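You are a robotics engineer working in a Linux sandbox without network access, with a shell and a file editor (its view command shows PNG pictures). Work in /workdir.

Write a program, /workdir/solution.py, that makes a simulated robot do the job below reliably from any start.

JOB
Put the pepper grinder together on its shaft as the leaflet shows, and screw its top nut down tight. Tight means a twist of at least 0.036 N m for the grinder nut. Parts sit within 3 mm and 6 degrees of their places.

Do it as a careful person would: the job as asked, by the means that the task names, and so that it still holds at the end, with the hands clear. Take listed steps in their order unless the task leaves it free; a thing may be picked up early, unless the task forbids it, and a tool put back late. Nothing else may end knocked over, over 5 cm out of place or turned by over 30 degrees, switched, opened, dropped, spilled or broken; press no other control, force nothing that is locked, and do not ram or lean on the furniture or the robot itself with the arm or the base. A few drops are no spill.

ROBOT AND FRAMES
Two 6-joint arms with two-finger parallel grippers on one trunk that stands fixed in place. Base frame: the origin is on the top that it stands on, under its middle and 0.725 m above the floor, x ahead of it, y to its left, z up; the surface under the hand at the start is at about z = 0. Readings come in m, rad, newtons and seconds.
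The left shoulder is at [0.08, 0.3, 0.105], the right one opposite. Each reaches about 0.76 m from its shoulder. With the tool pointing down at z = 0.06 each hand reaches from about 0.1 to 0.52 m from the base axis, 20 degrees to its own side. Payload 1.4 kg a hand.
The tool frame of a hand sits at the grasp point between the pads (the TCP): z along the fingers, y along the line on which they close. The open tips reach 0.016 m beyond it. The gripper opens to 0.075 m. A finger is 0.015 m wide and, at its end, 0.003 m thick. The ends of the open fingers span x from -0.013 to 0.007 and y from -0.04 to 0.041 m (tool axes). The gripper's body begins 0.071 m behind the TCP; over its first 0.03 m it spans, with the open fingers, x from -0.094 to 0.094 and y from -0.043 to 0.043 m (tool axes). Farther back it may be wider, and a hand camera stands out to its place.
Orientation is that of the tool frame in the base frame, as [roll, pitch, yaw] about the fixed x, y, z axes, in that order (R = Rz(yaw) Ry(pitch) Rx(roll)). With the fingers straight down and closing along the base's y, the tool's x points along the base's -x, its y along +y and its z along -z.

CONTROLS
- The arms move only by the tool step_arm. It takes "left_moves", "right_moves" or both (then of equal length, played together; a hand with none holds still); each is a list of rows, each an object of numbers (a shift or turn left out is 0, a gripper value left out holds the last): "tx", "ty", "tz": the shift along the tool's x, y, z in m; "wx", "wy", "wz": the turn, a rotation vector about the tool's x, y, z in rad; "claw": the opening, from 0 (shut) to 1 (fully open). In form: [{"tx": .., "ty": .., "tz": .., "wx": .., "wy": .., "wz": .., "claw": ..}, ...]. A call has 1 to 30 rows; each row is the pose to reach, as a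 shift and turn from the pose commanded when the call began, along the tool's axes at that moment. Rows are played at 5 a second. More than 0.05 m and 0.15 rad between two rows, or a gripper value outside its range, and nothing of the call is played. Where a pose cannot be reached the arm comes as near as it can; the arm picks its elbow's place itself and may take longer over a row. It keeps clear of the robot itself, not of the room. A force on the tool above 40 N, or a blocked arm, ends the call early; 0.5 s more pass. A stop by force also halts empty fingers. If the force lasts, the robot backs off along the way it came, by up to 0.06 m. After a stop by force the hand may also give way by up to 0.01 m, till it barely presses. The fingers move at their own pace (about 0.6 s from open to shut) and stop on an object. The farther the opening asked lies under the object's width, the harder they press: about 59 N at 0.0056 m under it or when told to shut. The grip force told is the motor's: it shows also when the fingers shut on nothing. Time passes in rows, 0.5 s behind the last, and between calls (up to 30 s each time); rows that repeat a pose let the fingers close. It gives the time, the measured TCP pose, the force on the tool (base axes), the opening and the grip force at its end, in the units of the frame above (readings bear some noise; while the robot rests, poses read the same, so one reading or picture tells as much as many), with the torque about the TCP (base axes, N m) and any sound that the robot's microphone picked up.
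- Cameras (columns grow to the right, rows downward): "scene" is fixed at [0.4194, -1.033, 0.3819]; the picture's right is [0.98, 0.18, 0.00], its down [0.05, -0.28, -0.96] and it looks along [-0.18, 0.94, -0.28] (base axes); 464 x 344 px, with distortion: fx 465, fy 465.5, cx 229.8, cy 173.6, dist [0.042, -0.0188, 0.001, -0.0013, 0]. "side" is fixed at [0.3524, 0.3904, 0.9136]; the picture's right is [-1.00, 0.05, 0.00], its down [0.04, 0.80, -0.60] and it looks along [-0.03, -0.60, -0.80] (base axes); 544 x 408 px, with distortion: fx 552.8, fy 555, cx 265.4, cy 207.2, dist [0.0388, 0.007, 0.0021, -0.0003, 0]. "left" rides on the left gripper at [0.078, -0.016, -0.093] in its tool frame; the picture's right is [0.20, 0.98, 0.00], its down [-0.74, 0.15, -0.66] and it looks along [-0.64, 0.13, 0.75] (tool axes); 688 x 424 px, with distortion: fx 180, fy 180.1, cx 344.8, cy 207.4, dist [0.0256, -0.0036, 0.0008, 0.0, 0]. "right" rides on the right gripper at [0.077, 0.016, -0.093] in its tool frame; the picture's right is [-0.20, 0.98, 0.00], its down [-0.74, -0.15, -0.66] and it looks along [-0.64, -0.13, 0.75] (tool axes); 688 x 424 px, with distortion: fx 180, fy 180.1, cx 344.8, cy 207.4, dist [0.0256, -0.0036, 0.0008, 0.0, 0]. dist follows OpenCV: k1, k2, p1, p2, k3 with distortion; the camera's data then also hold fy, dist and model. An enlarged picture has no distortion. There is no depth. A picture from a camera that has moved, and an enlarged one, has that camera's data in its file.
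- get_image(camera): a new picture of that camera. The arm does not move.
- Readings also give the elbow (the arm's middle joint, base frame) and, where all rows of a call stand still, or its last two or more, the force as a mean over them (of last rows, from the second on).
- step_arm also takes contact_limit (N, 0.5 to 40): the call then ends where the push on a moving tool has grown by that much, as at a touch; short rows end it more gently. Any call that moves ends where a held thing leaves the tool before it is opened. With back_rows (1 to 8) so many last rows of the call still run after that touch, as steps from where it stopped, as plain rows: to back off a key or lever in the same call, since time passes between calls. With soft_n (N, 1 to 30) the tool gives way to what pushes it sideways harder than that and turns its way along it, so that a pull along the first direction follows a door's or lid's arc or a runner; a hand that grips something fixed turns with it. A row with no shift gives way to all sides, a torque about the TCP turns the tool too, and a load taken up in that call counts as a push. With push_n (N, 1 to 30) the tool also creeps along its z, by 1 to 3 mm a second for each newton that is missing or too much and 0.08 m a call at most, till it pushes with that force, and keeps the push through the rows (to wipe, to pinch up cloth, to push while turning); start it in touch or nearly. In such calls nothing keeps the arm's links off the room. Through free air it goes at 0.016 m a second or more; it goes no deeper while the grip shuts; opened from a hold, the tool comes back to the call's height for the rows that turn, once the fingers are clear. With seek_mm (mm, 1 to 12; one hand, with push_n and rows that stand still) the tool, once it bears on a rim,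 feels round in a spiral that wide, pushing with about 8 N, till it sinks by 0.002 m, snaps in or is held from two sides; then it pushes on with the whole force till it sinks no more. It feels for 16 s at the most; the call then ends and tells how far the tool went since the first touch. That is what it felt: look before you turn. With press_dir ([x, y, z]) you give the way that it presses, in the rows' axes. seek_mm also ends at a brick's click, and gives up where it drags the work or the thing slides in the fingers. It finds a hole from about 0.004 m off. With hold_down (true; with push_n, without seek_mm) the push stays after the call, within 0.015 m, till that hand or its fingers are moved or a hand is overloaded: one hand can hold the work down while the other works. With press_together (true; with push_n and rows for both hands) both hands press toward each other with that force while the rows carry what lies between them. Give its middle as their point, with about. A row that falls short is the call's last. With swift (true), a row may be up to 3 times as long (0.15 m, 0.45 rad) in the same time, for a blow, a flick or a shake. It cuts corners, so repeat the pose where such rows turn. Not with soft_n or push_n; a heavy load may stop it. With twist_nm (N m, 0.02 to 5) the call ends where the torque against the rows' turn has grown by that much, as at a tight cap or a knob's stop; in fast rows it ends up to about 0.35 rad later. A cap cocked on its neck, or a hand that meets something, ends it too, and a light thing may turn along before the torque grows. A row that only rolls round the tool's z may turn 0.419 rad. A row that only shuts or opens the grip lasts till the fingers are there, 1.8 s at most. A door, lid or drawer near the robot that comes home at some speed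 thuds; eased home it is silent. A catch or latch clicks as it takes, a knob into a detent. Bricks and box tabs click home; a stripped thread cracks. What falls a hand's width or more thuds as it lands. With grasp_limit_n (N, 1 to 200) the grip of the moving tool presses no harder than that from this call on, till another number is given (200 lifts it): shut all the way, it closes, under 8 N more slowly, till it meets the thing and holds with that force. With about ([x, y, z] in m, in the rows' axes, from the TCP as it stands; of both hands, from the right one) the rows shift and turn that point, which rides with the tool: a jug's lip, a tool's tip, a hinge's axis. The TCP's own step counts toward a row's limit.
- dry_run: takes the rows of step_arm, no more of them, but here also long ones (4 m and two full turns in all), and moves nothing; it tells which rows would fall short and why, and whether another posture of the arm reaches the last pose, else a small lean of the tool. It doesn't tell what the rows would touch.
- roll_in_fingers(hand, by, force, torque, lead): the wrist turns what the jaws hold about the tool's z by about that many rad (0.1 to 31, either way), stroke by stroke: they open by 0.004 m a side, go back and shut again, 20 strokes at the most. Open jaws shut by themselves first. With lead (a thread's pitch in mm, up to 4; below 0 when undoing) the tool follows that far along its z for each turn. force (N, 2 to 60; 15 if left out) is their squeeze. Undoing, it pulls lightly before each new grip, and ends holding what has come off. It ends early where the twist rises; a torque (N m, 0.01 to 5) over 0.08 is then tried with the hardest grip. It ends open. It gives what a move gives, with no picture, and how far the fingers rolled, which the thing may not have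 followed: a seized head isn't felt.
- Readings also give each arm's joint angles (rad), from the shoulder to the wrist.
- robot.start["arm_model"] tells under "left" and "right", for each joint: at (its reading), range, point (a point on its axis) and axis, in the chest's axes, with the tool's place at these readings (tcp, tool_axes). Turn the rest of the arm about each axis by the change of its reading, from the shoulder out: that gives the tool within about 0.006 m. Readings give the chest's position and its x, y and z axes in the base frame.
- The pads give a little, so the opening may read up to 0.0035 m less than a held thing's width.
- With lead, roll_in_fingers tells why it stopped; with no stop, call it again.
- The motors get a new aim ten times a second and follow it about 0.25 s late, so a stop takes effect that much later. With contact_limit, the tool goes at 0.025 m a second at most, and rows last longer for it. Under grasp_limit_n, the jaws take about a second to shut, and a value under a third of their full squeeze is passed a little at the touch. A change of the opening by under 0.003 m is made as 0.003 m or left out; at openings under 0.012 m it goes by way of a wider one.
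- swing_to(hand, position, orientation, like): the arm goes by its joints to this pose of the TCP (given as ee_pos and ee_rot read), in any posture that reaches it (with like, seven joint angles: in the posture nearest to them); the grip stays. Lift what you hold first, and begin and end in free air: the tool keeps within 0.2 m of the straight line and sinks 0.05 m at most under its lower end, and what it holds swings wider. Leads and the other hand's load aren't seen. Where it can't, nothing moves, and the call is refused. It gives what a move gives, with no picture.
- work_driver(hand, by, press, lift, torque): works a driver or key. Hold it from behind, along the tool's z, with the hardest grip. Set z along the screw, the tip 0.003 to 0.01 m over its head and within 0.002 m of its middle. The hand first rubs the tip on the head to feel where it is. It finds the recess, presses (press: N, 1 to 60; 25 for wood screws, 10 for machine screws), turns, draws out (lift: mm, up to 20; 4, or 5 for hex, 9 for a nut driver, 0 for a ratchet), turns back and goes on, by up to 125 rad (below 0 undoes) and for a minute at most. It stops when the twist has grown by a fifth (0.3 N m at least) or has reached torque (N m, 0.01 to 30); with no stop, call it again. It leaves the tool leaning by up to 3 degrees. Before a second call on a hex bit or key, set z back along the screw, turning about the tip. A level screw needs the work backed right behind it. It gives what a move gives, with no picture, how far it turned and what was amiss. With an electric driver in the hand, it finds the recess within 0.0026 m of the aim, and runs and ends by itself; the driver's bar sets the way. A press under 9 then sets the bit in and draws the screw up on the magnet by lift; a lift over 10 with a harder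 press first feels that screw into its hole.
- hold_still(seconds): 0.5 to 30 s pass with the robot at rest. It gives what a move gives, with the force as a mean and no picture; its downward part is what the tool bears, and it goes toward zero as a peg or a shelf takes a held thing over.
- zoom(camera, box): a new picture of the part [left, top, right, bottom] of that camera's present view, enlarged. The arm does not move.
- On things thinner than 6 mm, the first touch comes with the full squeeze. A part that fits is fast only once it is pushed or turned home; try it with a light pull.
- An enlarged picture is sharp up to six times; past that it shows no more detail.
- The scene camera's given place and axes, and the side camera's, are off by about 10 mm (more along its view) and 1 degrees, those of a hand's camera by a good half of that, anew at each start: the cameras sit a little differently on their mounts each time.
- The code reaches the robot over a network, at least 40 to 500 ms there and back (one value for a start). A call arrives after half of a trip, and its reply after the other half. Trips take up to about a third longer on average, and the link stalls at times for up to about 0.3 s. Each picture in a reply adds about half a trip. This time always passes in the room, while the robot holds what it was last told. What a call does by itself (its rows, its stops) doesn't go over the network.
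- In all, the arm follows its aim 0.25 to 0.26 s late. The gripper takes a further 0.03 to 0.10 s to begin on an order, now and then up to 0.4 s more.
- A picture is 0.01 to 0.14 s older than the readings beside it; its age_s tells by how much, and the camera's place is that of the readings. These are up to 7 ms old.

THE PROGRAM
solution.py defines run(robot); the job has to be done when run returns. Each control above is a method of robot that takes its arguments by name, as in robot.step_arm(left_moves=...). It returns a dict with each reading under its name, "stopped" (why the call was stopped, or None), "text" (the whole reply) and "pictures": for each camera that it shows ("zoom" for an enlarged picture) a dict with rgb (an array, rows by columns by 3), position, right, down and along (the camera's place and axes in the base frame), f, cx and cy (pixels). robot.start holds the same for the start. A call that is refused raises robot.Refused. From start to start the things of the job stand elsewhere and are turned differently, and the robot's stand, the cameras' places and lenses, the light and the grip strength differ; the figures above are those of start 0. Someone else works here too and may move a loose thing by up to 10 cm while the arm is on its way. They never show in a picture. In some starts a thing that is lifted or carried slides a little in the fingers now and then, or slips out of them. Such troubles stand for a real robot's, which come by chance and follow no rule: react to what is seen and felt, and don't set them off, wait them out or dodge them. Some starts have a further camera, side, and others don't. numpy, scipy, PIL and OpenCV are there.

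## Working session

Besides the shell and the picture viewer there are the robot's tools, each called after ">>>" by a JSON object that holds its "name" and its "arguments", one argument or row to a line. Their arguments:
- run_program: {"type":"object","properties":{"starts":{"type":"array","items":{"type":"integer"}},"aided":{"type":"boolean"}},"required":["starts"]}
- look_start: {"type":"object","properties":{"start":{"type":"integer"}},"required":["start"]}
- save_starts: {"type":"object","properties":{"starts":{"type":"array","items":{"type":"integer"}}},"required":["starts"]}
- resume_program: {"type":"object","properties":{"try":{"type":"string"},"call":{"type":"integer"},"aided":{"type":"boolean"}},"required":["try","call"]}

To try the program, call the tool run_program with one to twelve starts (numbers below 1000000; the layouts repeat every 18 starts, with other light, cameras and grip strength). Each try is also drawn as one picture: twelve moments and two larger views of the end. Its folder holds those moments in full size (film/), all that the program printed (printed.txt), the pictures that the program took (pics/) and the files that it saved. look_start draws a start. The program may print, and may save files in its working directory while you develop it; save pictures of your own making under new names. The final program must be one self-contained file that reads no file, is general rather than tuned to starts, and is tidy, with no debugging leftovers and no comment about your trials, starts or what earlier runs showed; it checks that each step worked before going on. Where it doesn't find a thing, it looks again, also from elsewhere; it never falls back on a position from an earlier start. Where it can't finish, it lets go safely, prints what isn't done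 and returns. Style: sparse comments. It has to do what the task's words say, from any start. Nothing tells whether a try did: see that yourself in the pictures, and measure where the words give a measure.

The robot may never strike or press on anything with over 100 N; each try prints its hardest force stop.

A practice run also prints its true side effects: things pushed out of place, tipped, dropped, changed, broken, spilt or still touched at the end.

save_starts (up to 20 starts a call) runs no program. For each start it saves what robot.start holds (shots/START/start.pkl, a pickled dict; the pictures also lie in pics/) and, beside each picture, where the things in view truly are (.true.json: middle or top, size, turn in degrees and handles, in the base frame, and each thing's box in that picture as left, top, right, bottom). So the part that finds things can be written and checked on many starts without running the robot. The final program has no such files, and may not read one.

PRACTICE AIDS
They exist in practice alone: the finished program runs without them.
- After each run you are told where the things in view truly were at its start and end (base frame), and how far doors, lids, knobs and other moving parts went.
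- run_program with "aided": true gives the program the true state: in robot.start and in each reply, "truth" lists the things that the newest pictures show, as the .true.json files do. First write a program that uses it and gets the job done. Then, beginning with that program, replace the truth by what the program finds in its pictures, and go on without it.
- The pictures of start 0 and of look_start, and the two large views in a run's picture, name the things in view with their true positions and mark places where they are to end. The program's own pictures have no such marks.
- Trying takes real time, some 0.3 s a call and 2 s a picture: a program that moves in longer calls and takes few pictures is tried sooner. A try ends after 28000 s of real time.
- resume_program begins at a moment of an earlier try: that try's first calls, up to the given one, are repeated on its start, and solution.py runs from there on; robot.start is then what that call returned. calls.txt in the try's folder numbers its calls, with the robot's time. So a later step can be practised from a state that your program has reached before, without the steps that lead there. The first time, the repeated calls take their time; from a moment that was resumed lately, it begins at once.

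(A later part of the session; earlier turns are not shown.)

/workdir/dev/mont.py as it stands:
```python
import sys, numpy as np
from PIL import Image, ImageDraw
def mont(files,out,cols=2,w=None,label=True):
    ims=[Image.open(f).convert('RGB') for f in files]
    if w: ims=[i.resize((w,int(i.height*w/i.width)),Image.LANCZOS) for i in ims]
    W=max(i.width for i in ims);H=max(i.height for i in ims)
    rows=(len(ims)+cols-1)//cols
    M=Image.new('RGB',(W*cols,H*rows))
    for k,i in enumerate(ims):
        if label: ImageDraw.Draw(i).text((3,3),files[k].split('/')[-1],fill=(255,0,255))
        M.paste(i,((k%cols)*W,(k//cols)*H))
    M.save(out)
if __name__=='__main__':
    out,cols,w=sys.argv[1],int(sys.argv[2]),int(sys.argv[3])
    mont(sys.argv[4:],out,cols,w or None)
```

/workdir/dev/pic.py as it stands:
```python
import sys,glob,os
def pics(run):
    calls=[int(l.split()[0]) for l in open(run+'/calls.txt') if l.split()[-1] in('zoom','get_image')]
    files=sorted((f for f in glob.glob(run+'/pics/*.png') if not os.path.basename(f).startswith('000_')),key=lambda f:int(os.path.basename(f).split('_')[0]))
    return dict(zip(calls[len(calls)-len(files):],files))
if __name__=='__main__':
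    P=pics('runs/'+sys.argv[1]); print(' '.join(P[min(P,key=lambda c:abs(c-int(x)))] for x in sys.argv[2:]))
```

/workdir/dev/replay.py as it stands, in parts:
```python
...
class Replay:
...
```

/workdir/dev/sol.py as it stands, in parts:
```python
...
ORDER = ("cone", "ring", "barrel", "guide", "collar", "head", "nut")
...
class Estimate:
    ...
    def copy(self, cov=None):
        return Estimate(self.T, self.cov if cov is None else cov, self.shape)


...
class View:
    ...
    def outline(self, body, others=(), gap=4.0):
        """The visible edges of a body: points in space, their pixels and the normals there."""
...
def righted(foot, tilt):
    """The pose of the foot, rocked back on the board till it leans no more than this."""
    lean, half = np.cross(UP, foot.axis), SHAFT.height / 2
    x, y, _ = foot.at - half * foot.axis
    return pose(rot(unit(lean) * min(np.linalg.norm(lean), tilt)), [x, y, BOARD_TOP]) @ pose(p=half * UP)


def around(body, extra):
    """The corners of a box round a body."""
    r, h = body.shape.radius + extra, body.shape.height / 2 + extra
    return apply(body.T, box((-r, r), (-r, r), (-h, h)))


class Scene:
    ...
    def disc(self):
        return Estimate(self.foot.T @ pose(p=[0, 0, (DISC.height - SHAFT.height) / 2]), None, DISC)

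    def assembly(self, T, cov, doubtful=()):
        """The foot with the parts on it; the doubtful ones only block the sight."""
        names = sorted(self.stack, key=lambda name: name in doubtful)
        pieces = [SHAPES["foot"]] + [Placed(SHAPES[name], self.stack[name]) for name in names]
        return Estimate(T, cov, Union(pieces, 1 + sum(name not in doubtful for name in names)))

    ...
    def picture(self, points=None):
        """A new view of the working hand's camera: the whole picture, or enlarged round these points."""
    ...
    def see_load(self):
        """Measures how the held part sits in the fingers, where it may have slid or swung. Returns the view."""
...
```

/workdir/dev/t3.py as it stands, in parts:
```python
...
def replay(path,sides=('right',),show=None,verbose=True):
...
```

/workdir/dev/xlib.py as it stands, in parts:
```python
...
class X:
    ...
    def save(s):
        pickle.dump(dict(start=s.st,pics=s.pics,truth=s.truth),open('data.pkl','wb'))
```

>>> {"name": "run_program", "arguments": {
  "starts": [216,217,218,221,223,226,227,233],
  "aided": true
}}

```text
start 216: the program ran to its end; ended at 1407 s after 796 calls; force stops 0; side effects: none; picture: runs/030_start216/film.png
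truly, at the start (base frame, m): grinding cone middle [0.371, -0.392, 0.022], turned 109.0 degrees; grinding ring middle [0.518, -0.272, 0.021], turned 83.0 degrees; grinder barrel middle [0.255, -0.075, 0.05], turned 110.0 degrees; shaft guide middle [0.356, -0.278, 0.02], turned -123.0 degrees; drive collar middle [0.374, -0.042, 0.02], turned -102.0 degrees; grinder head middle [0.438, -0.18, 0.028], turned -60.0 degrees; grinder nut middle [0.281, -0.32, 0.021], turned -179.0 degrees; grinder foot middle [0.332, -0.163, 0.08], turned -45.0 degrees; grinder board middle [0.325, -0.17, 0.006], turned -45.0 degrees; utility room door lever middle [0.416, 0.549, 0.296], turned to -0.0 degrees (shut 0.0, open 40.0); grinder leaflet middle [0.537, 0.018, 0.133], turned -47.0 degrees
truly, at the end (base frame, m): grinding cone middle [0.335, -0.158, 0.036], turned 150.0 degrees; grinding ring middle [0.335, -0.159, 0.035], turned 95.0 degrees; grinder barrel middle [0.335, -0.158, 0.063], turned -72.0 degrees; shaft guide middle [0.335, -0.159, 0.1], turned -74.0 degrees; drive collar middle [0.335, -0.159, 0.116], turned -155.0 degrees; grinder head middle [0.335, -0.158, 0.123], turned -13.0 degrees; grinder nut middle [0.335, -0.158, 0.147], turned -88.0 degrees; utility room door lever middle [0.416, 0.549, 0.296], turned to -0.0 degrees (shut 0.0, open 40.0); grinder leaflet middle [0.537, 0.018, 0.133], turned -47.0 degrees; grinder foot middle [0.335, -0.158, 0.08], turned -53.0 degrees
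truly, parts that move: utility room door lever turns from 0 (shut) to 40 (open) degrees: -0 at the start, -0 to -0 on the way, -0 at the end
Setback: the part has slipped out of the fingers
Setback: the ring is not on the shaft
Setback: the part has slipped out of the fingers
Setback: the barrel is not on the shaft
Setback: the part has slipped out of the fingers
Setback: the collar is not on the shaft
The grinder is put together and its nut is tight.

start 217: the program ran to its end; ended at 1374 s after 920 calls; force stops 0; side effects: none; picture: runs/030_start217/film.png
truly, at the start (base frame, m): grinding cone middle [0.28, -0.141, 0.022], turned -104.0 degrees; grinding ring middle [0.412, -0.223, 0.021], turned -30.0 degrees; grinder barrel middle [0.395, -0.004, 0.05], turned 24.0 degrees; shaft guide middle [0.286, -0.259, 0.02], turned 68.0 degrees; drive collar middle [0.259, 0.13, 0.02], turned -75.0 degrees; grinder head middle [0.448, -0.164, 0.028], turned 117.0 degrees; grinder nut middle [0.139, -0.016, 0.021], turned 45.0 degrees; grinder foot middle [0.332, -0.092, 0.08], turned -45.0 degrees; grinder board middle [0.325, -0.099, 0.006], turned -45.0 degrees; grinder leaflet middle [0.511, 0.106, 0.133], turned -47.0 degrees
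truly, at the end (base frame, m): grinding cone middle [0.333, -0.083, 0.036], turned 130.0 degrees; grinding ring middle [0.332, -0.082, 0.035], turned -51.0 degrees; grinder barrel middle [0.332, -0.083, 0.063], turned 53.0 degrees; shaft guide middle [0.333, -0.083, 0.1], turned 146.0 degrees; drive collar middle [0.333, -0.082, 0.116], turned 136.0 degrees; grinder head middle [0.333, -0.083, 0.123], turned 142.0 degrees; grinder nut middle [0.334, -0.083, 0.147], turned -43.0 degrees; grinder leaflet middle [0.511, 0.106, 0.133], turned -47.0 degrees
truly, parts that move: utility room door lever turns from 0 (shut) to 40 (open) degrees: -0 at the start, -0 to -0 on the way, -0 at the end
Setback: the part has slipped out of the fingers
Setback: the cone is not on the shaft
Setback: the cone is not where it was
Setback: the cone is not where it was
Setback: the cone is not where it was
Setback: the hand has no room to move
Setback: the part has slipped out of the fingers
Setback: the ring is not on the shaft
Setback: the part has slipped out of the fingers
Setback: the guide is not on the shaft
The grinder is put together and its nut is tight.

start 218: the program ran to its end; ended at 1116 s after 714 calls; force stops 0; side effects: none; picture: runs/030_start218/film.png
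truly, at the start (base frame, m): grinding cone middle [0.233, -0.217, 0.022], turned 108.0 degrees; grinding ring middle [0.492, -0.173, 0.021], turned -78.0 degrees; grinder barrel middle [0.183, 0.03, 0.05], turned -124.0 degrees; shaft guide middle [0.418, -0.377, 0.008], turned -71.0 degrees; drive collar middle [0.221, -0.076, 0.02], turned -131.0 degrees; grinder head middle [0.385, -0.103, 0.028], turned -176.0 degrees; grinder nut middle [0.293, -0.364, 0.009], turned -93.0 degrees; grinder foot middle [0.297, -0.127, 0.08], turned -45.0 degrees; grinder board middle [0.29, -0.134, 0.006], turned -45.0 degrees; grinder leaflet middle [0.511, 0.039, 0.133], turned -48.0 degrees; utility room door lever middle [0.381, 0.585, 0.296], turned to -0.0 degrees (shut 0.0, open 40.0)
truly, at the end (base frame, m): grinding cone middle [0.299, -0.123, 0.036], turned 132.0 degrees; grinding ring middle [0.299, -0.124, 0.035], turned -142.0 degrees; grinder barrel middle [0.299, -0.123, 0.063], turned 70.0 degrees; shaft guide middle [0.298, -0.123, 0.1], turned -14.0 degrees; drive collar middle [0.298, -0.123, 0.116], turned 148.0 degrees; grinder head middle [0.298, -0.123, 0.123], turned 91.0 degrees; grinder nut middle [0.299, -0.123, 0.147], turned -85.0 degrees; grinder leaflet middle [0.511, 0.039, 0.133], turned -48.0 degrees; utility room door lever middle [0.381, 0.585, 0.296], turned to -0.0 degrees (shut 0.0, open 40.0); grinder foot middle [0.299, -0.123, 0.08], turned -52.0 degrees
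truly, parts that move: utility room door lever turns from 0 (shut) to 40 (open) degrees: -0 at the start, -0 to -0 on the way, -0 at the end
Setback: the part has slipped out of the fingers
Setback: the cone is not on the shaft
Setback: the part has slipped out of the fingers
Setback: the ring is not on the shaft
Setback: the part has slipped out of the fingers
Setback: the barrel is not on the shaft
The grinder is put together and its nut is tight.

start 221: the program ran to its end; ended at 1172 s after 760 calls; force stops 0; side effects: none; picture: runs/030_start221/film.png
truly, at the start (base frame, m): grinding cone middle [0.416, -0.368, 0.022], turned -98.0 degrees; grinding ring middle [0.576, -0.216, 0.021], turned 165.0 degrees; grinder barrel middle [0.325, -0.004, 0.05], turned 27.0 degrees; shaft guide middle [0.325, -0.339, 0.02], turned -69.0 degrees; drive collar middle [0.251, -0.131, 0.02], turned -169.0 degrees; grinder head middle [0.378, -0.066, 0.028], turned -8.0 degrees; grinder nut middle [0.289, -0.265, 0.021], turned 160.0 degrees; grinder foot middle [0.368, -0.198, 0.08], turned -45.0 degrees; grinder board middle [0.361, -0.205, 0.006], turned -45.0 degrees; grinder leaflet middle [0.562, -0.004, 0.133], turned -45.0 degrees
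truly, at the end (base frame, m): grinding cone middle [0.372, -0.194, 0.036], turned -99.0 degrees; grinding ring middle [0.371, -0.193, 0.035], turned 179.0 degrees; grinder barrel middle [0.371, -0.193, 0.063], turned 48.0 degrees; shaft guide middle [0.371, -0.194, 0.1], turned -16.0 degrees; drive collar middle [0.371, -0.195, 0.116], turned 44.0 degrees; grinder head middle [0.371, -0.195, 0.123], turned 27.0 degrees; grinder nut middle [0.371, -0.195, 0.147], turned -94.0 degrees; utility room door lever middle [0.451, 0.514, 0.296], turned to -0.0 degrees (shut 0.0, open 40.0); grinder leaflet middle [0.562, -0.004, 0.133], turned -45.0 degrees
truly, parts that move: utility room door lever turns from 0 (shut) to 40 (open) degrees: -0 at the start, -0 to -0 on the way, -0 at the end
Setback: the part has slipped out of the fingers
Setback: the ring is not on the shaft
Setback: the part has slipped out of the fingers
Setback: the collar is not on the shaft
Setback: the head is not where it was
Setback: the part has slipped out of the fingers
Setback: the nut is not on the shaft
The grinder is put together and its nut is tight.

start 223: the program ran to its end; ended at 556 s after 344 calls; force stops 0; side effects: none; picture: runs/030_start223/film.png
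truly, at the start (base frame, m): grinding cone middle [0.279, -0.202, 0.022], turned -124.0 degrees; grinding ring middle [0.5, -0.153, 0.021], turned 28.0 degrees; grinder barrel middle [0.457, -0.078, 0.05], turned 86.0 degrees; shaft guide middle [0.394, -0.316, 0.02], turned 13.0 degrees; drive collar middle [0.412, 0.017, 0.02], turned -31.0 degrees; grinder head middle [0.313, -0.078, 0.028], turned 156.0 degrees; grinder nut middle [0.499, -0.408, 0.009], turned -95.0 degrees; grinder foot middle [0.403, -0.163, 0.08], turned -45.0 degrees; grinder board middle [0.396, -0.17, 0.006], turned -45.0 degrees; grinder leaflet middle [0.541, 0.068, 0.133], turned -44.0 degrees
truly, at the end (base frame, m): grinding cone middle [0.184, -0.124, 0.023], turned 18.0 degrees; grinding ring middle [0.5, -0.153, 0.021], turned 28.0 degrees; grinder barrel middle [0.457, -0.078, 0.05], turned 86.0 degrees; shaft guide middle [0.394, -0.316, 0.02], turned 13.0 degrees; drive collar middle [0.412, 0.017, 0.02], turned -31.0 degrees; grinder head middle [0.313, -0.078, 0.028], turned 155.0 degrees; grinder nut middle [0.499, -0.408, 0.009], turned -95.0 degrees; grinder leaflet middle [0.541, 0.068, 0.133], turned -44.0 degrees
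truly, parts that move: utility room door lever turns from 0 (shut) to 40 (open) degrees: -0 at the start, -0 to -0 on the way, -0 at the end
Setback: the part has slipped out of the fingers
Setback: the cone is not on the shaft
Setback: the cone is not where it was
Setback: the cone is not where it was
Setback: the cone is not where it was
Setback: the cone is not where it was
Setback: the cone is not where it was
Setback: the cone is not where it was
Setback: the cone is not where it was
Setback: the cone is not where it was
Not done: cone, ring, barrel, guide, collar, head, nut

start 226: the program ran to its end; ended at 1183 s after 743 calls; force stops 0; side effects: none; picture: runs/030_start226/film.png
truly, at the start (base frame, m): grinding cone middle [0.336, -0.298, 0.022], turned 163.0 degrees; grinding ring middle [0.473, -0.2, 0.021], turned -115.0 degrees; grinder barrel middle [0.332, -0.182, 0.05], turned -10.0 degrees; shaft guide middle [0.429, -0.374, 0.02], turned 138.0 degrees; drive collar middle [0.349, -0.017, 0.02], turned 139.0 degrees; grinder head middle [0.585, -0.228, 0.028], turned 150.0 degrees; grinder nut middle [0.165, -0.175, 0.021], turned 65.0 degrees; grinder foot middle [0.403, -0.233, 0.08], turned -45.0 degrees; grinder board middle [0.396, -0.24, 0.006], turned -45.0 degrees; grinder leaflet middle [0.589, -0.029, 0.133], turned -45.0 degrees
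truly, at the end (base frame, m): grinding cone middle [0.404, -0.226, 0.036], turned -136.0 degrees; grinding ring middle [0.403, -0.226, 0.035], turned -21.0 degrees; grinder barrel middle [0.403, -0.225, 0.063], turned 21.0 degrees; shaft guide middle [0.404, -0.225, 0.1], turned 178.0 degrees; drive collar middle [0.404, -0.225, 0.116], turned 168.0 degrees; grinder head middle [0.404, -0.225, 0.123], turned 100.0 degrees; grinder nut middle [0.405, -0.226, 0.147], turned 99.0 degrees; grinder leaflet middle [0.589, -0.029, 0.133], turned -45.0 degrees
truly, parts that move: utility room door lever turns from 0 (shut) to 40 (open) degrees: -0 at the start, -0 to -0 on the way, -0 at the end
Setback: the part has slipped out of the fingers
Setback: the cone is not where it was
Setback: the cone is not on the shaft
Setback: the guide is not where it was
Setback: the part has slipped out of the fingers
Setback: the guide is not on the shaft
Setback: the part has slipped out of the fingers
Setback: the nut is not on the shaft
The grinder is put together and its nut is tight.

start 227: the program ran to its end; ended at 2724 s after 1381 calls; force stops 0; side effects: none; picture: runs/030_start227/film.png
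truly, at the start (base frame, m): grinding cone middle [0.229, -0.028, 0.022], turned 169.0 degrees; grinding ring middle [0.393, -0.249, 0.021], turned 42.0 degrees; grinder barrel middle [0.431, 0.088, 0.05], turned 115.0 degrees; shaft guide middle [0.263, -0.319, 0.008], turned 142.0 degrees; drive collar middle [0.431, -0.061, 0.02], turned -97.0 degrees; grinder head middle [0.296, 0.026, 0.028], turned -14.0 degrees; grinder nut middle [0.24, 0.031, 0.021], turned -51.0 degrees; grinder foot middle [0.32, -0.05, 0.08], turned -90.0 degrees; grinder board middle [0.31, -0.05, 0.006], turned -90.0 degrees; grinder leaflet middle [0.591, -0.012, 0.133], turned -93.0 degrees
truly, at the end (base frame, m): grinding cone middle [0.321, -0.049, 0.036], turned 97.0 degrees; grinding ring middle [0.321, -0.049, 0.035], turned 38.0 degrees; grinder barrel middle [0.322, -0.049, 0.064], turned 162.0 degrees; shaft guide middle [0.321, -0.049, 0.1], turned -28.0 degrees; drive collar middle [0.478, -0.13, 0.008], turned -41.0 degrees; grinder head middle [0.296, 0.026, 0.028], turned -13.0 degrees; grinder nut middle [0.24, 0.031, 0.021], turned -51.0 degrees; grinder foot middle [0.321, -0.049, 0.08], turned -89.0 degrees; grinder board middle [0.31, -0.05, 0.006], turned -90.0 degrees; grinder leaflet middle [0.592, -0.012, 0.133], turned -93.0 degrees
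Setback: the part has slipped out of the fingers
Setback: the barrel is not on the shaft
Setback: the part has slipped out of the fingers
Setback: the guide is not on the shaft
Setback: the arm was stopped on its way
Setback: the arm was stopped on its way
Setback: the foot is not where it was
Setback: the arm fell short on its way
Setback: the part has slipped out of the fingers
Setback: the collar is not on the shaft
Setback: there is no way to grip the collar
Setback: there is no way to grip the collar
Setback: there is no way to grip the collar
Setback: there is no way to grip the collar
Setback: there is no way to grip the collar
Setback: there is no way to grip the collar
Setback: there is no way to grip the collar
Setback: there is no way to grip the collar
Not done: collar, head, nut

start 233: the program ran to its end; ended at 1169 s after 819 calls; force stops 0; side effects: none; picture: runs/030_start233/film.png
truly, at the start (base frame, m): grinding cone middle [0.3, -0.106, 0.01], turned 139.0 degrees; grinding ring middle [0.27, 0.157, 0.021], turned 17.0 degrees; grinder barrel middle [0.246, 0.051, 0.05], turned 75.0 degrees; shaft guide middle [0.48, -0.08, 0.02], turned -140.0 degrees; drive collar middle [0.292, 0.107, 0.02], turned 18.0 degrees; grinder head middle [0.521, 0.183, 0.028], turned -28.0 degrees; grinder nut middle [0.375, -0.023, 0.021], turned -126.0 degrees; grinder leaflet middle [0.415, 0.353, 0.133], turned -1.0 degrees; grinder foot middle [0.35, 0.07, 0.08], turned 0.0 degrees; grinder board middle [0.35, 0.06, 0.006], turned 0.0 degrees
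truly, at the end (base frame, m): grinding cone middle [0.352, -0.059, 0.022], turned 95.0 degrees; grinding ring middle [0.363, 0.072, 0.035], turned -103.0 degrees; grinder barrel middle [0.363, 0.072, 0.063], turned 7.0 degrees; shaft guide middle [0.363, 0.072, 0.1], turned 130.0 degrees; drive collar middle [0.362, 0.073, 0.116], turned -110.0 degrees; grinder head middle [0.363, 0.073, 0.123], turned -118.0 degrees; grinder nut middle [0.362, 0.073, 0.147], turned -113.0 degrees; grinder leaflet middle [0.415, 0.353, 0.133], turned -1.0 degrees; grinder foot middle [0.362, 0.073, 0.08], turned -40.0 degrees; grinder board middle [0.35, 0.06, 0.006], turned 0.0 degrees
Setback: the part has slipped out of the fingers
Setback: the part has slipped out of the fingers
Setback: there is no way to grip the ring
Setback: the ring is not on the shaft
Setback: the part has slipped out of the fingers
Setback: the nut is not on the shaft
The grinder is put together and its nut is tight.
```

```bash
cd /workdir; grep -n -A12 "DROPPED cone" runs/030_start233/log.txt | cut -c1-230; echo; grep -A200 "DROPPED cone" runs/030_start223/log.txt | grep -v "==\|clock:" | head -24 | cut -c1-200; ls runs/030_start233/o_*cone* runs/030_start223/o_*cone* | tail -30 | tr '\n' ' '
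```

```text
27:  86   DROPPED cone [315.74 -78.24 155.18]
28-  87 !! trouble <run_path>.Trouble: the part has slipped out of the fingers width 0.0 shares [] None | truth [0.352, -0.059, 0.022] y95.0 t180
29-       clock: 144.7 | right_ee_pos: [0.3548, 0.0541, 0.1817] | right_ee_rot: [3.084, 0.731, -1.904] | right_force: [-2.1, -2.6, -2.1] | right_wrist_torque: [-0.01, 0.03, 0.06] | right_width: 0.0 | right_finger_force: 0.0 | righ
30-  87 == step cone right load missing [] clock 145 real 230 cpu 52
31-  91 == step cone right  missing [] clock 150 real 234 cpu 52
32-  95    foot 0.61/160 0.63/250 d[0.4 0.7] cam[-0.3  0.1  0.6]
33-  95   measure cone above -6.5 beside 1.1 aslant 1.9 [0.61] | truth [0.352, -0.059, 0.022] y95.0 t180 foot [0.35, 0.07, 0.08] y0.0 t0
34-  95 == step ring right  missing [] clock 153 real 238 cpu 52
35-  95   grip right lean 45
36- 100   track ring 0.69 moved [-0.5 -0.6 -0.5] err [ 0.6  0.4 -1. ]
37- 102   track ring 0.71 moved [ 1.4 -0.9 -0. ] err [ 2.  -0.5 -1. ]
38- 107   closed 35.9 30 N
39- 109    load 0.75/1 d[-0.1 -0.5 -0.3] 0.0deg

  89   DROPPED cone [ 305.57 -179.23  147.01]
  91 !! trouble <run_path>.Trouble: the part has slipped out of the fingers width 0.0 shares [] None | truth [0.313, -0.136, 0.022] y81.0 t180
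  99    foot 0.74/452 0.70/598 d[0.1 1.4] cam[-0.5 -0.   1.2]
 104    foot 0.72/512 0.70/597 d[ 0.4 -1.1] cam[-0.6  0.8  0.7]
 109    foot 0.67/504 0.66/598 d[-0.3  0.1] cam[ 0.1 -0.1  0.4]
 109 !! trouble <run_path>.Trouble: the cone is not on the shaft width 39.0 shares [0.06, 0.01, 0.06] ['0.67/504', '0.66/598'] | truth [0.313, -0.136, 0.022] y81.0 t180
 122   found cone [ 313.11 -136.28   21.5 ] tilt 180 err [-0.14 -0.85 -0.5 ] | truth [0.313, -0.136, 0.022] y81.0 t180 share 0.63
 122   grip right lean -128
 128   track cone 0.62 moved [0.  0.6 0. ] err [-0.1 -0.2 -0.5]
 130   track cone 0.73 moved [-0.3 -0.4  0.4] err [-0.4 -0.6 -0.1]
 134   closed 23.0 33 N
 136    load 0.63/27 d[-0.1  0.7 -0.2] 0.4deg
 136   mount score 0.00 lean -128 slide 0
 136   rest (array([ 191.15, -120.26,   23.7 ]), array([-0.5 ,  0.86, -0.13]))
 143    load 0.64/27 d[ 0.2 -0.1 -0.3] 0.3deg
 164   found cone [ 183.76 -123.77   24.  ] tilt 90 err [-0.46  0.    1.  ] | truth [0.184, -0.124, 0.023] y18.0 t97 share 0.68
 164   grip right lean 67
 170 !! trouble <run_path>.Trouble: the cone is not where it was width 39.0 shares [0.32] None | truth [0.184, -0.124, 0.023] y18.0 t97
 187   found cone [ 183.65 -123.49   24.  ] tilt 90 err [-0.57  0.28  1.  ] | truth [0.184, -0.124, 0.023] y18.0 t97 share 0.67
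 187   grip right lean 67
 193 !! trouble <run_path>.Trouble: the cone is not where it was width 39.0 shares [0.32] None | truth [0.184, -0.124, 0.023] y18.0 t97
 211   found cone [ 183.63 -123.65   24.  ] tilt 90 err [-0.59  0.13  1.  ] | truth [0.184, -0.124, 0.023] y18.0 t97 share 0.66
 211   grip right lean 67
 217 !! trouble <run_path>.Trouble: the cone is not where it was width 39.0 shares [0.31] None | truth [0.184, -0.124, 0.023] y18.0 t97
runs/030_start223/o_0136_cone_25.jpg runs/030_start223/o_0136_cone_36.jpg runs/030_start223/o_0136_cone_38.jpg runs/030_start223/o_0136_cone_41.jpg runs/030_start223/o_0143_cone_25.jpg runs/030_start223/o_0143_cone_28.jpg runs/030_start223/o_0143_cone_32.jpg runs/030_start223/o_0143_cone_40.jpg runs/030_start223/o_0170_cone_31.jpg runs/030_start223/o_0193_cone_32.jpg runs/030_start223/o_0217_cone_31.jpg runs/030_start223/o_0241_cone_32.jpg runs/030_start223/o_0264_cone_33.jpg runs/030_start223/o_0288_cone_41.jpg runs/030_start223/o_0290_cone_33.jpg runs/030_start223/o_0313_cone_32.jpg runs/030_start223/o_0336_cone_32.jpg ls: cannot access 'runs/030_start233/o_*cone*': No such file or directory
```

```bash
cd /workdir && python dev/pic.py 030_start233 93 94 95; python dev/mont.py /tmp/m.png 2 600 $(python dev/pic.py 030_start233 94 95) runs/030_start223/o_0170_cone_31.jpg runs/030_start223/o_0290_cone_33.jpg; grep -A400 "DROPPED guide" runs/030_start227/log.txt | grep -v "==" | head -60 | cut -c1-260
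```

```text
runs/030_start233/pics/112_right.png runs/030_start233/pics/113_zoom.png runs/030_start233/pics/114_zoom.png
 299   DROPPED guide [ 267.73 -326.68  134.38]
 301 !! trouble <run_path>.Trouble: the part has slipped out of the fingers width 0.0 shares [] None | truth [0.206, -0.402, 0.008] y179.0 t180
       clock: 524.4 | right_ee_pos: [0.3163, -0.0402, 0.2039] | right_ee_rot: [3.135, 0.712, -2.627] | right_force: [-1.0, -1.3, -1.4] | right_wrist_torque: [0.03, -0.01, -0.03] | right_width: 0.0 | right_finger_force: 21.1 | right_joint angles: [0.859, -0.082
 309    foot 0.76/413 0.65/72 d[-0.4 -0.6] cam[-0.1 -0.1  0.8]
 313    foot 0.73/270 0.75/79 d[-0.   0.8] cam[-0.8 -0.6  1. ]
 317    foot 0.67/205 0.74/89 d[-0.1 -0.4] cam[-0.2  0.1  0.3]
 317 !! trouble <run_path>.Trouble: the guide is not on the shaft width 63.1 shares [0.37, 0.16, 0.34, 0.15, 0.36, 0.15] ['0.67/205', '0.74/89'] | truth [0.206, -0.402, 0.008] y179.0 t180
       clock: 549.3 | right_ee_pos: [0.2656, -0.0932, 0.1775] | right_ee_rot: [3.087, 0.841, 2.883] | right_force: [1.1, 2.0, 1.4] | right_wrist_torque: [-0.01, -0.01, 0.04] | right_width: 0.0631 | right_finger_force: 0.1 | right_joint angles: [1.105, -0.168, 
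 343   found guide [ 201.84 -408.62    7.95] tilt 180 err [ 0.05  1.13 -0.05] | truth [0.206, -0.402, 0.008] y179.0 t180 share 0.69
 347   look 0.86/156 [ 1.15 -6.85 -1.59  0.45 -1.54  0.86]
 353   look 0.85/153 [-0.71  1.03 -2.18 -0.49  0.39 -0.04]
 359   grip right lean 172
 364   look 0.85/93 [ 3.23 -0.26 -1.05 -0.03 -0.28  0.1 ]
 365   track guide 0.68 moved [-0.2 -1.8 -0.3] err [-0.2 -0.6 -0.3]
 367   track guide 0.66 moved [-0.1 -0.2  0.4] err [-0.3 -0.8  0.1]
 370   closed 46.9 30 N
 372    load 0.62/27 d[-0.2 -0.7  0.4] 1.0deg
 372   mount score 0.00 lean 173 slide 0
 372   rest (array([ 239.46, -177.7 ,   22.92]), array([-0.03,  0.13, -0.99]))
 379    load 0.65/27 d[-0.3 -0.   0.5] 1.0deg
 398   found guide [ 239.31 -176.39   19.95] tilt 180 err [-0.15  0.31 -0.05] | truth [0.244, -0.169, 0.02] y-105.0 t180 share 0.74
 401   grip right lean 172
 406   track guide 0.69 moved [-0.  -0.5 -0.7] err [-0.2 -0.2 -0.8]
 408   track guide 0.65 moved [ 0.7 -1.1 -0.1] err [ 0.5 -1.3 -0.9]
 413   closed 45.4 32 N
 415    load 0.64/27 d[0.4 0.3 1. ] 0.2deg
 415   mount score 0.00 lean 172 slide 0
 415   rest (array([ 349.51, -217.54,   36.87]), array([ 0.46,  0.8 , -0.38]))
 421    load 0.66/1 d[-0.3  0.   0.4] 0.2deg
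 439   found guide [ 360.36 -199.97   19.95] tilt 180 err [-0.12 -0.45 -0.05] | truth [0.365, -0.192, 0.02] y-169.0 t180 share 0.69
 439   grip right lean 172
 445   track guide 0.70 moved [-0.7  0.4 -0.1] err [-0.8 -0.  -0.2]
 447   track guide 0.66 moved [-0.1 -0.4 -0.6] err [-0.9 -0.4 -0.7]
 452   closed 45.9 29 N
 454    load 0.63/27 d[-0.6 -0.6  0. ] 0.8deg
 454   mount score 0.00 lean 173 slide 0
 454   rest (array([ 349.51, -217.54,   22.92]), array([ 0.07, -0.11, -0.99]))
 460    load 0.66/1 d[-0.1 -0.1  0.2] 1.0deg
 481   found guide [ 350.98 -218.53   19.95] tilt 180 err [ 0.47  0.01 -0.05] | truth [0.355, -0.211, 0.02] y132.0 t180 share 0.66
 481   grip right lean 172
 487   track guide 0.71 moved [-0.9  0.4 -0.3] err [-0.4  0.4 -0.3]
 489   track guide 0.69 moved [-0.6  0.8 -0.3] err [-1.   1.2 -0.6]
 494   closed 45.9 30 N
 496    load 0.63/27 d[-0.8  0.7  0.1] 1.1deg
 496   mount score 0.00 lean 174 slide 0
 496   rest (array([195.34, -97.76,  22.92]), array([ 0.09, -0.09, -0.99]))
 502    load 0.70/1 d[-0.1 -0.   1.2] 4.3deg
 521   found guide [197.64 -97.75  19.95] tilt 180 err [ 0.3   1.01 -0.05] | truth [0.202, -0.091, 0.02] y90.0 t180 share 0.72
 524   grip right lean 172
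 529   track guide 0.74 moved [-0.2 -0.7 -0.6] err [ 0.1  0.3 -0.7]
 531   track guide 0.71 moved [-0.6  0.2  0.1] err [-0.5  0.5 -0.6]
 536   closed 46.9 30 N
 538    load 0.68/1 d[-0.7  0.2  0.3] 0.5deg
 538   mount score 0.00 lean 172 slide 0
 538   rest (array([ 239.46, -177.7 ,   22.92]), array([ 0.11, -0.07, -0.99]))
 544    load 0.68/1 d[ 0.  0. -0.] 0.1deg
 565   found guide [ 239.69 -178.04   19.95] tilt 180 err [ 0.24 -0.34 -0.05] | truth [0.244, -0.17, 0.02] y120.0 t180 share 0.73
 565   grip right lean 172
 571   track guide 0.71 moved [-0.1  0.1 -0.7] err [ 0.1 -0.3 -0.8]
 573   track guide 0.71 moved [-0.  -0.6 -0.1] err [ 0.1 -0.8 -0.9]
```

View /tmp/m.png

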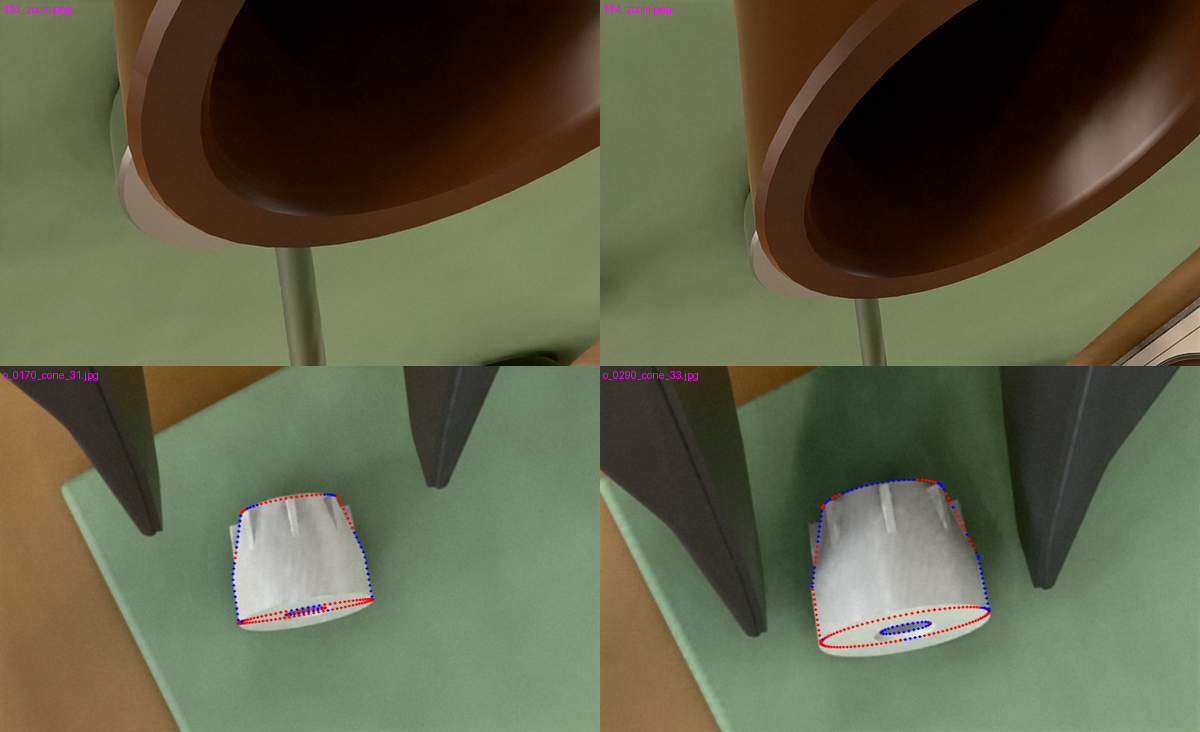

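```bash
cd /workdir && grep -n -B3 -A1 "stopped on its way\|fell short\|foot is not" runs/030_start227/log.txt | cut -c1-420; grep -A30 "DROPPED collar" runs/030_start227/log.txt | grep "found\|no way" | head -3 | cut -c1-200
```

```text
303-1001   mount score 0.00 lean 172 slide 0
304-1001   rest (array([195.03, 122.24,  36.87]), array([ 0.92,  0.  , -0.38]))
305-   STOP 1005 stopped in row 10 (left hand): the held thing left the tool; the commanded pose is now the measured one
306:1005 !! trouble <run_path>.Trouble: the arm was stopped on its way width 16.1 shares [] None | truth [0.151, 0.11, 0.016] y-42.0 t29
307-       clock: 2050.4 | left_ee_pos: [0.1945, 0.13, 0.1405] | left_ee_rot: [-2.391, 0.899, -2.497] | left_force: [1.6, 0.1, 0.1] | left_wrist_torque: [0.0, 0.02, -0.03] | left_width: 0.0161 | left_finger_force: 0.0 | left_joint angles: [1.47, -0.803, 0.0, 2.515, 0.866, 2.573, 1.424] | left_elbow: [0.0431, 0.469, 0.289] | left joints allow a turn about the tool's z of: [4.014, -0.524] | heard: thud | stopp
--
317-1034 == step guide left load missing [] clock 2103 real 2816 cpu 483
318-1034   mount score 0.93 lean 30 slide 2
319-   STOP 1035 stopped in row 4 (left hand): the held thing left the tool; the commanded pose is now the measured one
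320:1035 !! trouble <run_path>.Trouble: the arm was stopped on its way width 12.6 shares [] None | truth [0.05, 0.05, 0.008] y-40.0 t0
321-       clock: 2105.8 | left_ee_pos: [0.1451, 0.1164, 0.1429] | left_ee_rot: [2.623, 0.054, 0.232] | left_force: [-0.5, -0.9, -0.8] | left_wrist_torque: [-0.03, -0.04, 0.04] | left_width: 0.0126 | left_finger_force: 0.0 | left_joint angles: [1.3, -0.778, 0.0, 2.346, 1.058, 1.504, -1.578] | left_elbow: [0.0159, 0.4591, 0.293] | left joints allow a turn about the tool's z of: [0.349, -4.189] | stopped in ro
--
349-   MOVED 1137 grinder barrel [0.323, -0.048, 0.064] [0.318, -0.045, 0.066] 6
350-   MOVED 1137 grinder foot [0.321, -0.049, 0.08] [0.315, -0.046, 0.082] 6
351-1137   probe off [-6.6  3.1  7.9] [-0.5  1.   0.9] lift 59.3 F [2.6, -1.0, 9.4]
352:1139 !! trouble <run_path>.Trouble: the foot is not where it was width 46.7 shares [0.66] ['0.27/54', '0.29/139', '0.32/41', '0.36/136', '0.31/45', '0.32/129'] | truth [0.312, -0.045, 0.158] y35.0 t1
353-       clock: 2293.8 | left_ee_pos: [0.3036, -0.0386, 0.1671] | left_ee_rot: [-3.096, 0.971, 2.615] | left_force: [2.6, -1.0, 9.4] | left_wrist_torque: [-0.05, -0.08, 0.03] | left_width: 0.0467 | left_finger_force: 29.7 | left_joint angles: [1.07, -0.059, 0.0, 1.974, 0.314, 1.969, 0.321] | left_elbow: [0.062, 0.296, 0.3691] | left joints allow a turn about the tool's z of: [2.443, -1.745]
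--
355-1140 == step guide left load missing ['foot'] clock 2298 real 3087 cpu 521
356-   MOVED 1141 grinder barrel [0.317, -0.045, 0.066] [0.321, -0.049, 0.064] 0
357-   MOVED 1141 grinder foot [0.315, -0.046, 0.082] [0.321, -0.049, 0.08] 0
358:1141 !! trouble <run_path>.Trouble: the arm fell short on its way width 46.7 shares [] None | truth [0.293, -0.024, 0.166] y33.0 t4
359-       clock: 2299.0 | left_ee_pos: [0.2875, -0.0183, 0.1791] | left_ee_rot: [-3.103, 0.918, 2.581] | left_force: [2.5, -3.8, 1.0] | left_wrist_torque: [0.01, -0.09, 0.04] | left_width: 0.0467 | left_finger_force: 29.3 | left_joint angles: [1.066, -0.133, 0.0, 1.96, 0.45, 1.93, 0.321] | left_elbow: [0.053, 0.3131, 0.3669] | left joints allow a turn about the tool's z of: [2.443, -1.745]
1275   found collar [ 473.01 -137.4     7.86] tilt 90 err [-0.39 -0.03 -0.14] | truth [0.478, -0.13, 0.008] y-41.0 t90 share 0.69
1278 !! trouble <run_path>.Trouble: there is no way to grip the collar width 62.9 shares [] None | truth [0.478, -0.13, 0.008] y-41.0 t90
1290   found collar [ 473.5  -137.53    7.86] tilt 90 err [ 0.1  -0.16 -0.14] | truth [0.478, -0.13, 0.008] y-41.0 t90 share 0.68
```

```bash
cd /workdir && sed -n '296,304p;309,318p;335,375p' runs/030_start227/log.txt | grep -v "clock:" | cut -c1-250
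```

```text
 988 == step guide left  missing [] clock 1988 real 2673 cpu 454
 991   grip left lean 172
 996   track guide 0.71 moved [ 0.4 -0.3 -0.5] err [ 0.3 -0.7 -0.5]
 998   track guide 0.66 moved [-0.2 -0.2 -0.2] err [ 0.1 -0.9 -0.7]
 999   closed 46.7 30 N
1001    load 0.65/27 d[-0.2 -0.2  0.1] 0.2deg
1001 == step guide left load missing [] clock 2028 real 2727 cpu 468
1001   mount score 0.00 lean 172 slide 0
1001   rest (array([195.03, 122.24,  36.87]), array([ 0.92,  0.  , -0.38]))
1009 == step guide left  missing ['guide'] clock 2057 real 2766 cpu 475
1020   found guide [145.77 101.34  16.14] tilt 29 err [-0.29 -0.82  0.14] | truth [0.151, 0.11, 0.016] y-42.0 t29 share 0.71
1020 == step guide left  missing [] clock 2075 real 2790 cpu 481
1020   grip left lean 30
1026   track guide 0.80 moved [ 0.6  0.3 -0. ] err [ 0.3 -0.5  0.1]
1028   track guide 0.76 moved [-0.6  0.  -0.4] err [-0.2 -0.5 -0.3]
1032   closed 46.5 30 N
1034    load 0.70/1 d[ 0.1 -0.8  0.3] 0.7deg
1034 == step guide left load missing [] clock 2103 real 2816 cpu 483
1034   mount score 0.93 lean 30 slide 2
1081 == step guide left  missing ['guide'] clock 2204 real 2923 cpu 504
1094   found guide [350.79 126.59  19.95] tilt 0 err [-0.23  0.13 -0.05] | truth [0.356, 0.134, 0.02] y-9.0 t0 share 0.81
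1094 == step guide left  missing [] clock 2226 real 2946 cpu 510
1094   grip left lean 38
1099   track guide 0.76 moved [ 0.2  0.3 -0.4] err [ 0.   0.4 -0.5]
1101   track guide 0.75 moved [-0.4 -1.1 -0.2] err [-0.4 -0.8 -0.7]
1104   closed 46.7 30 N
1106    load 0.69/1 d[-0.4 -0.1 -0.6] 0.1deg
1106 == step guide left load missing [] clock 2248 real 2964 cpu 511
1106   mount score 0.96 lean 38 slide 2
1112   watch [-0.4 -0.5 80. ] true [ 0. -1. 80.] tilt [-0.1  0.1] 0 load 0.77/1 d[0. 0. 0.] 0.0deg foot 0.18/146 0.06/70 0.24/156 0.04/70 0.52/134 0.65/68 d[-0.4 -0.3] cam[0.2 0.2 0.9]
1120   watch [-2.4  1.5 63. ] true [ 0.  0. 58.] tilt [-0.  -0.1] 0 load 0.77/1 d[ 0.1  0.  -0.1] 0.0deg foot 0.15/229 0.29/84 0.15/229 0.28/86 0.34/216 0.68/91 d[ 1.5 -1. ] cam[-1.2  0.7  4. ]
1128   watch [ 3.3 -1.7 63.1] true [ 4. -2. 56.] tilt [0.1 0.6] 1 load 0.76/1 d[ 0. -0. -0.] 0.6deg foot 0.20/177 0.30/92 0.20/177 0.30/93 0.30/154 0.62/114 d[-1.4  0.6] cam[ 1.1 -0.3  4.2]
1136   watch [ 7.8 -4.2 56.5] true [ 6. -3. 54.] tilt [14.6 -7.4] 16 load 0.64/27 d[ 0.5 -0.1 -1.1] 18.5deg foot 0.31/113 0.25/132 0.31/110 0.26/132 0.41/88 0.66/132 d[-2.7  1.4] cam[ 2.6 -0.9 -3.2]
   MOVED 1137 grinder barrel [0.323, -0.048, 0.064] [0.318, -0.045, 0.066] 6
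   MOVED 1137 grinder foot [0.321, -0.049, 0.08] [0.315, -0.046, 0.082] 6
1137   probe off [-6.6  3.1  7.9] [-0.5  1.   0.9] lift 59.3 F [2.6, -1.0, 9.4]
1139 !! trouble <run_path>.Trouble: the foot is not where it was width 46.7 shares [0.66] ['0.27/54', '0.29/139', '0.32/41', '0.36/136', '0.31/45', '0.32/129'] | truth [0.312, -0.045, 0.158] y35.0 t1
1139 == step guide left load missing ['foot'] clock 2294 real 3081 cpu 521
1140 == step guide left load missing ['foot'] clock 2298 real 3087 cpu 521
   MOVED 1141 grinder barrel [0.317, -0.045, 0.066] [0.321, -0.049, 0.064] 0
   MOVED 1141 grinder foot [0.315, -0.046, 0.082] [0.321, -0.049, 0.08] 0
1141 !! trouble <run_path>.Trouble: the arm fell short on its way width 46.7 shares [] None | truth [0.293, -0.024, 0.166] y33.0 t4
1141 == step guide left load missing ['foot'] clock 2299 real 3090 cpu 521
1142 == step guide left load missing ['foot'] clock 2300 real 3092 cpu 521
1146   look 0.86/142 [ 0.66 -1.15 -3.75  0.32  0.37 -0.05]
1154   found foot [315.98 -56.8   80.  ] tilt 0 err [-0.3  -0.21 -0.  ] | truth [0.321, -0.049, 0.08] y-89.0 t0 share 0.76
1154 == step guide left load missing [] clock 2315 real 3117 cpu 524
1154   mount score 0.00 lean 57 slide 0
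1154   rest (array([ 283.54, -237.64,   22.18]), array([ 0.  , -0.13,  0.99]))
1159    load 0.61/27 d[-1.8  0.   2.2] 0.6deg
1167 == step guide left  missing ['guide'] clock 2344 real 3158 cpu 530
1178   found guide [ 283.8  -236.93   19.95] tilt 0 err [ 0.26 -0.29 -0.05] | truth [0.288, -0.229, 0.02] y-13.0 t0 share 0.76
1178 == step guide left  missing [] clock 2359 real 3175 cpu 535
1178   grip left lean 45
1183   track guide 0.75 moved [-0.2  0.  -0. ] err [ 0.  -0.3 -0.1]
1185   track guide 0.76 moved [2.2 1.2 0.1] err [ 2.3  0.9 -0. ]
1187   closed 46.9 30 N
1189    load 0.80/1 d[-0.2  0.1  0.1] 0.1deg
```

```bash
cd /workdir && cat > /tmp/a7.py <<'E'
exec(open('/workdir/dev/replay.py').read())
R=Replay('030_start227'); ims=[]
for e in R.events:
    if e['kind']=='watch' and 1105<e['call']<1125:
        job=R.job(e['call']); s=job.scene
        up=s.see_load(); low=s.picture(around(s.disc(),.008))
        whole=s.assembly(righted(s.foot,0),None); sure=s.assembly(whole.T,None,ORDER[:3])
        for v in (up,low):
            im=v.rgb.copy()
            for b,c in ((whole,(255,0,0)),(sure,(0,0,255)),*[(l,(255,255,0)) for l in s.loose.values()]):
                for p in v.outline(b,list(s.loose.values()))[1]: cv2.circle(im,tuple(np.round(p).astype(int)),1,c,-1)
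            ims.append(im[::-1,::-1])
Image.fromarray(np.vstack([np.hstack(ims[k:k+2]) for k in (0,2)])).save('/tmp/m.png')
E
python /tmp/a7.py
```

```text
(no output)
```

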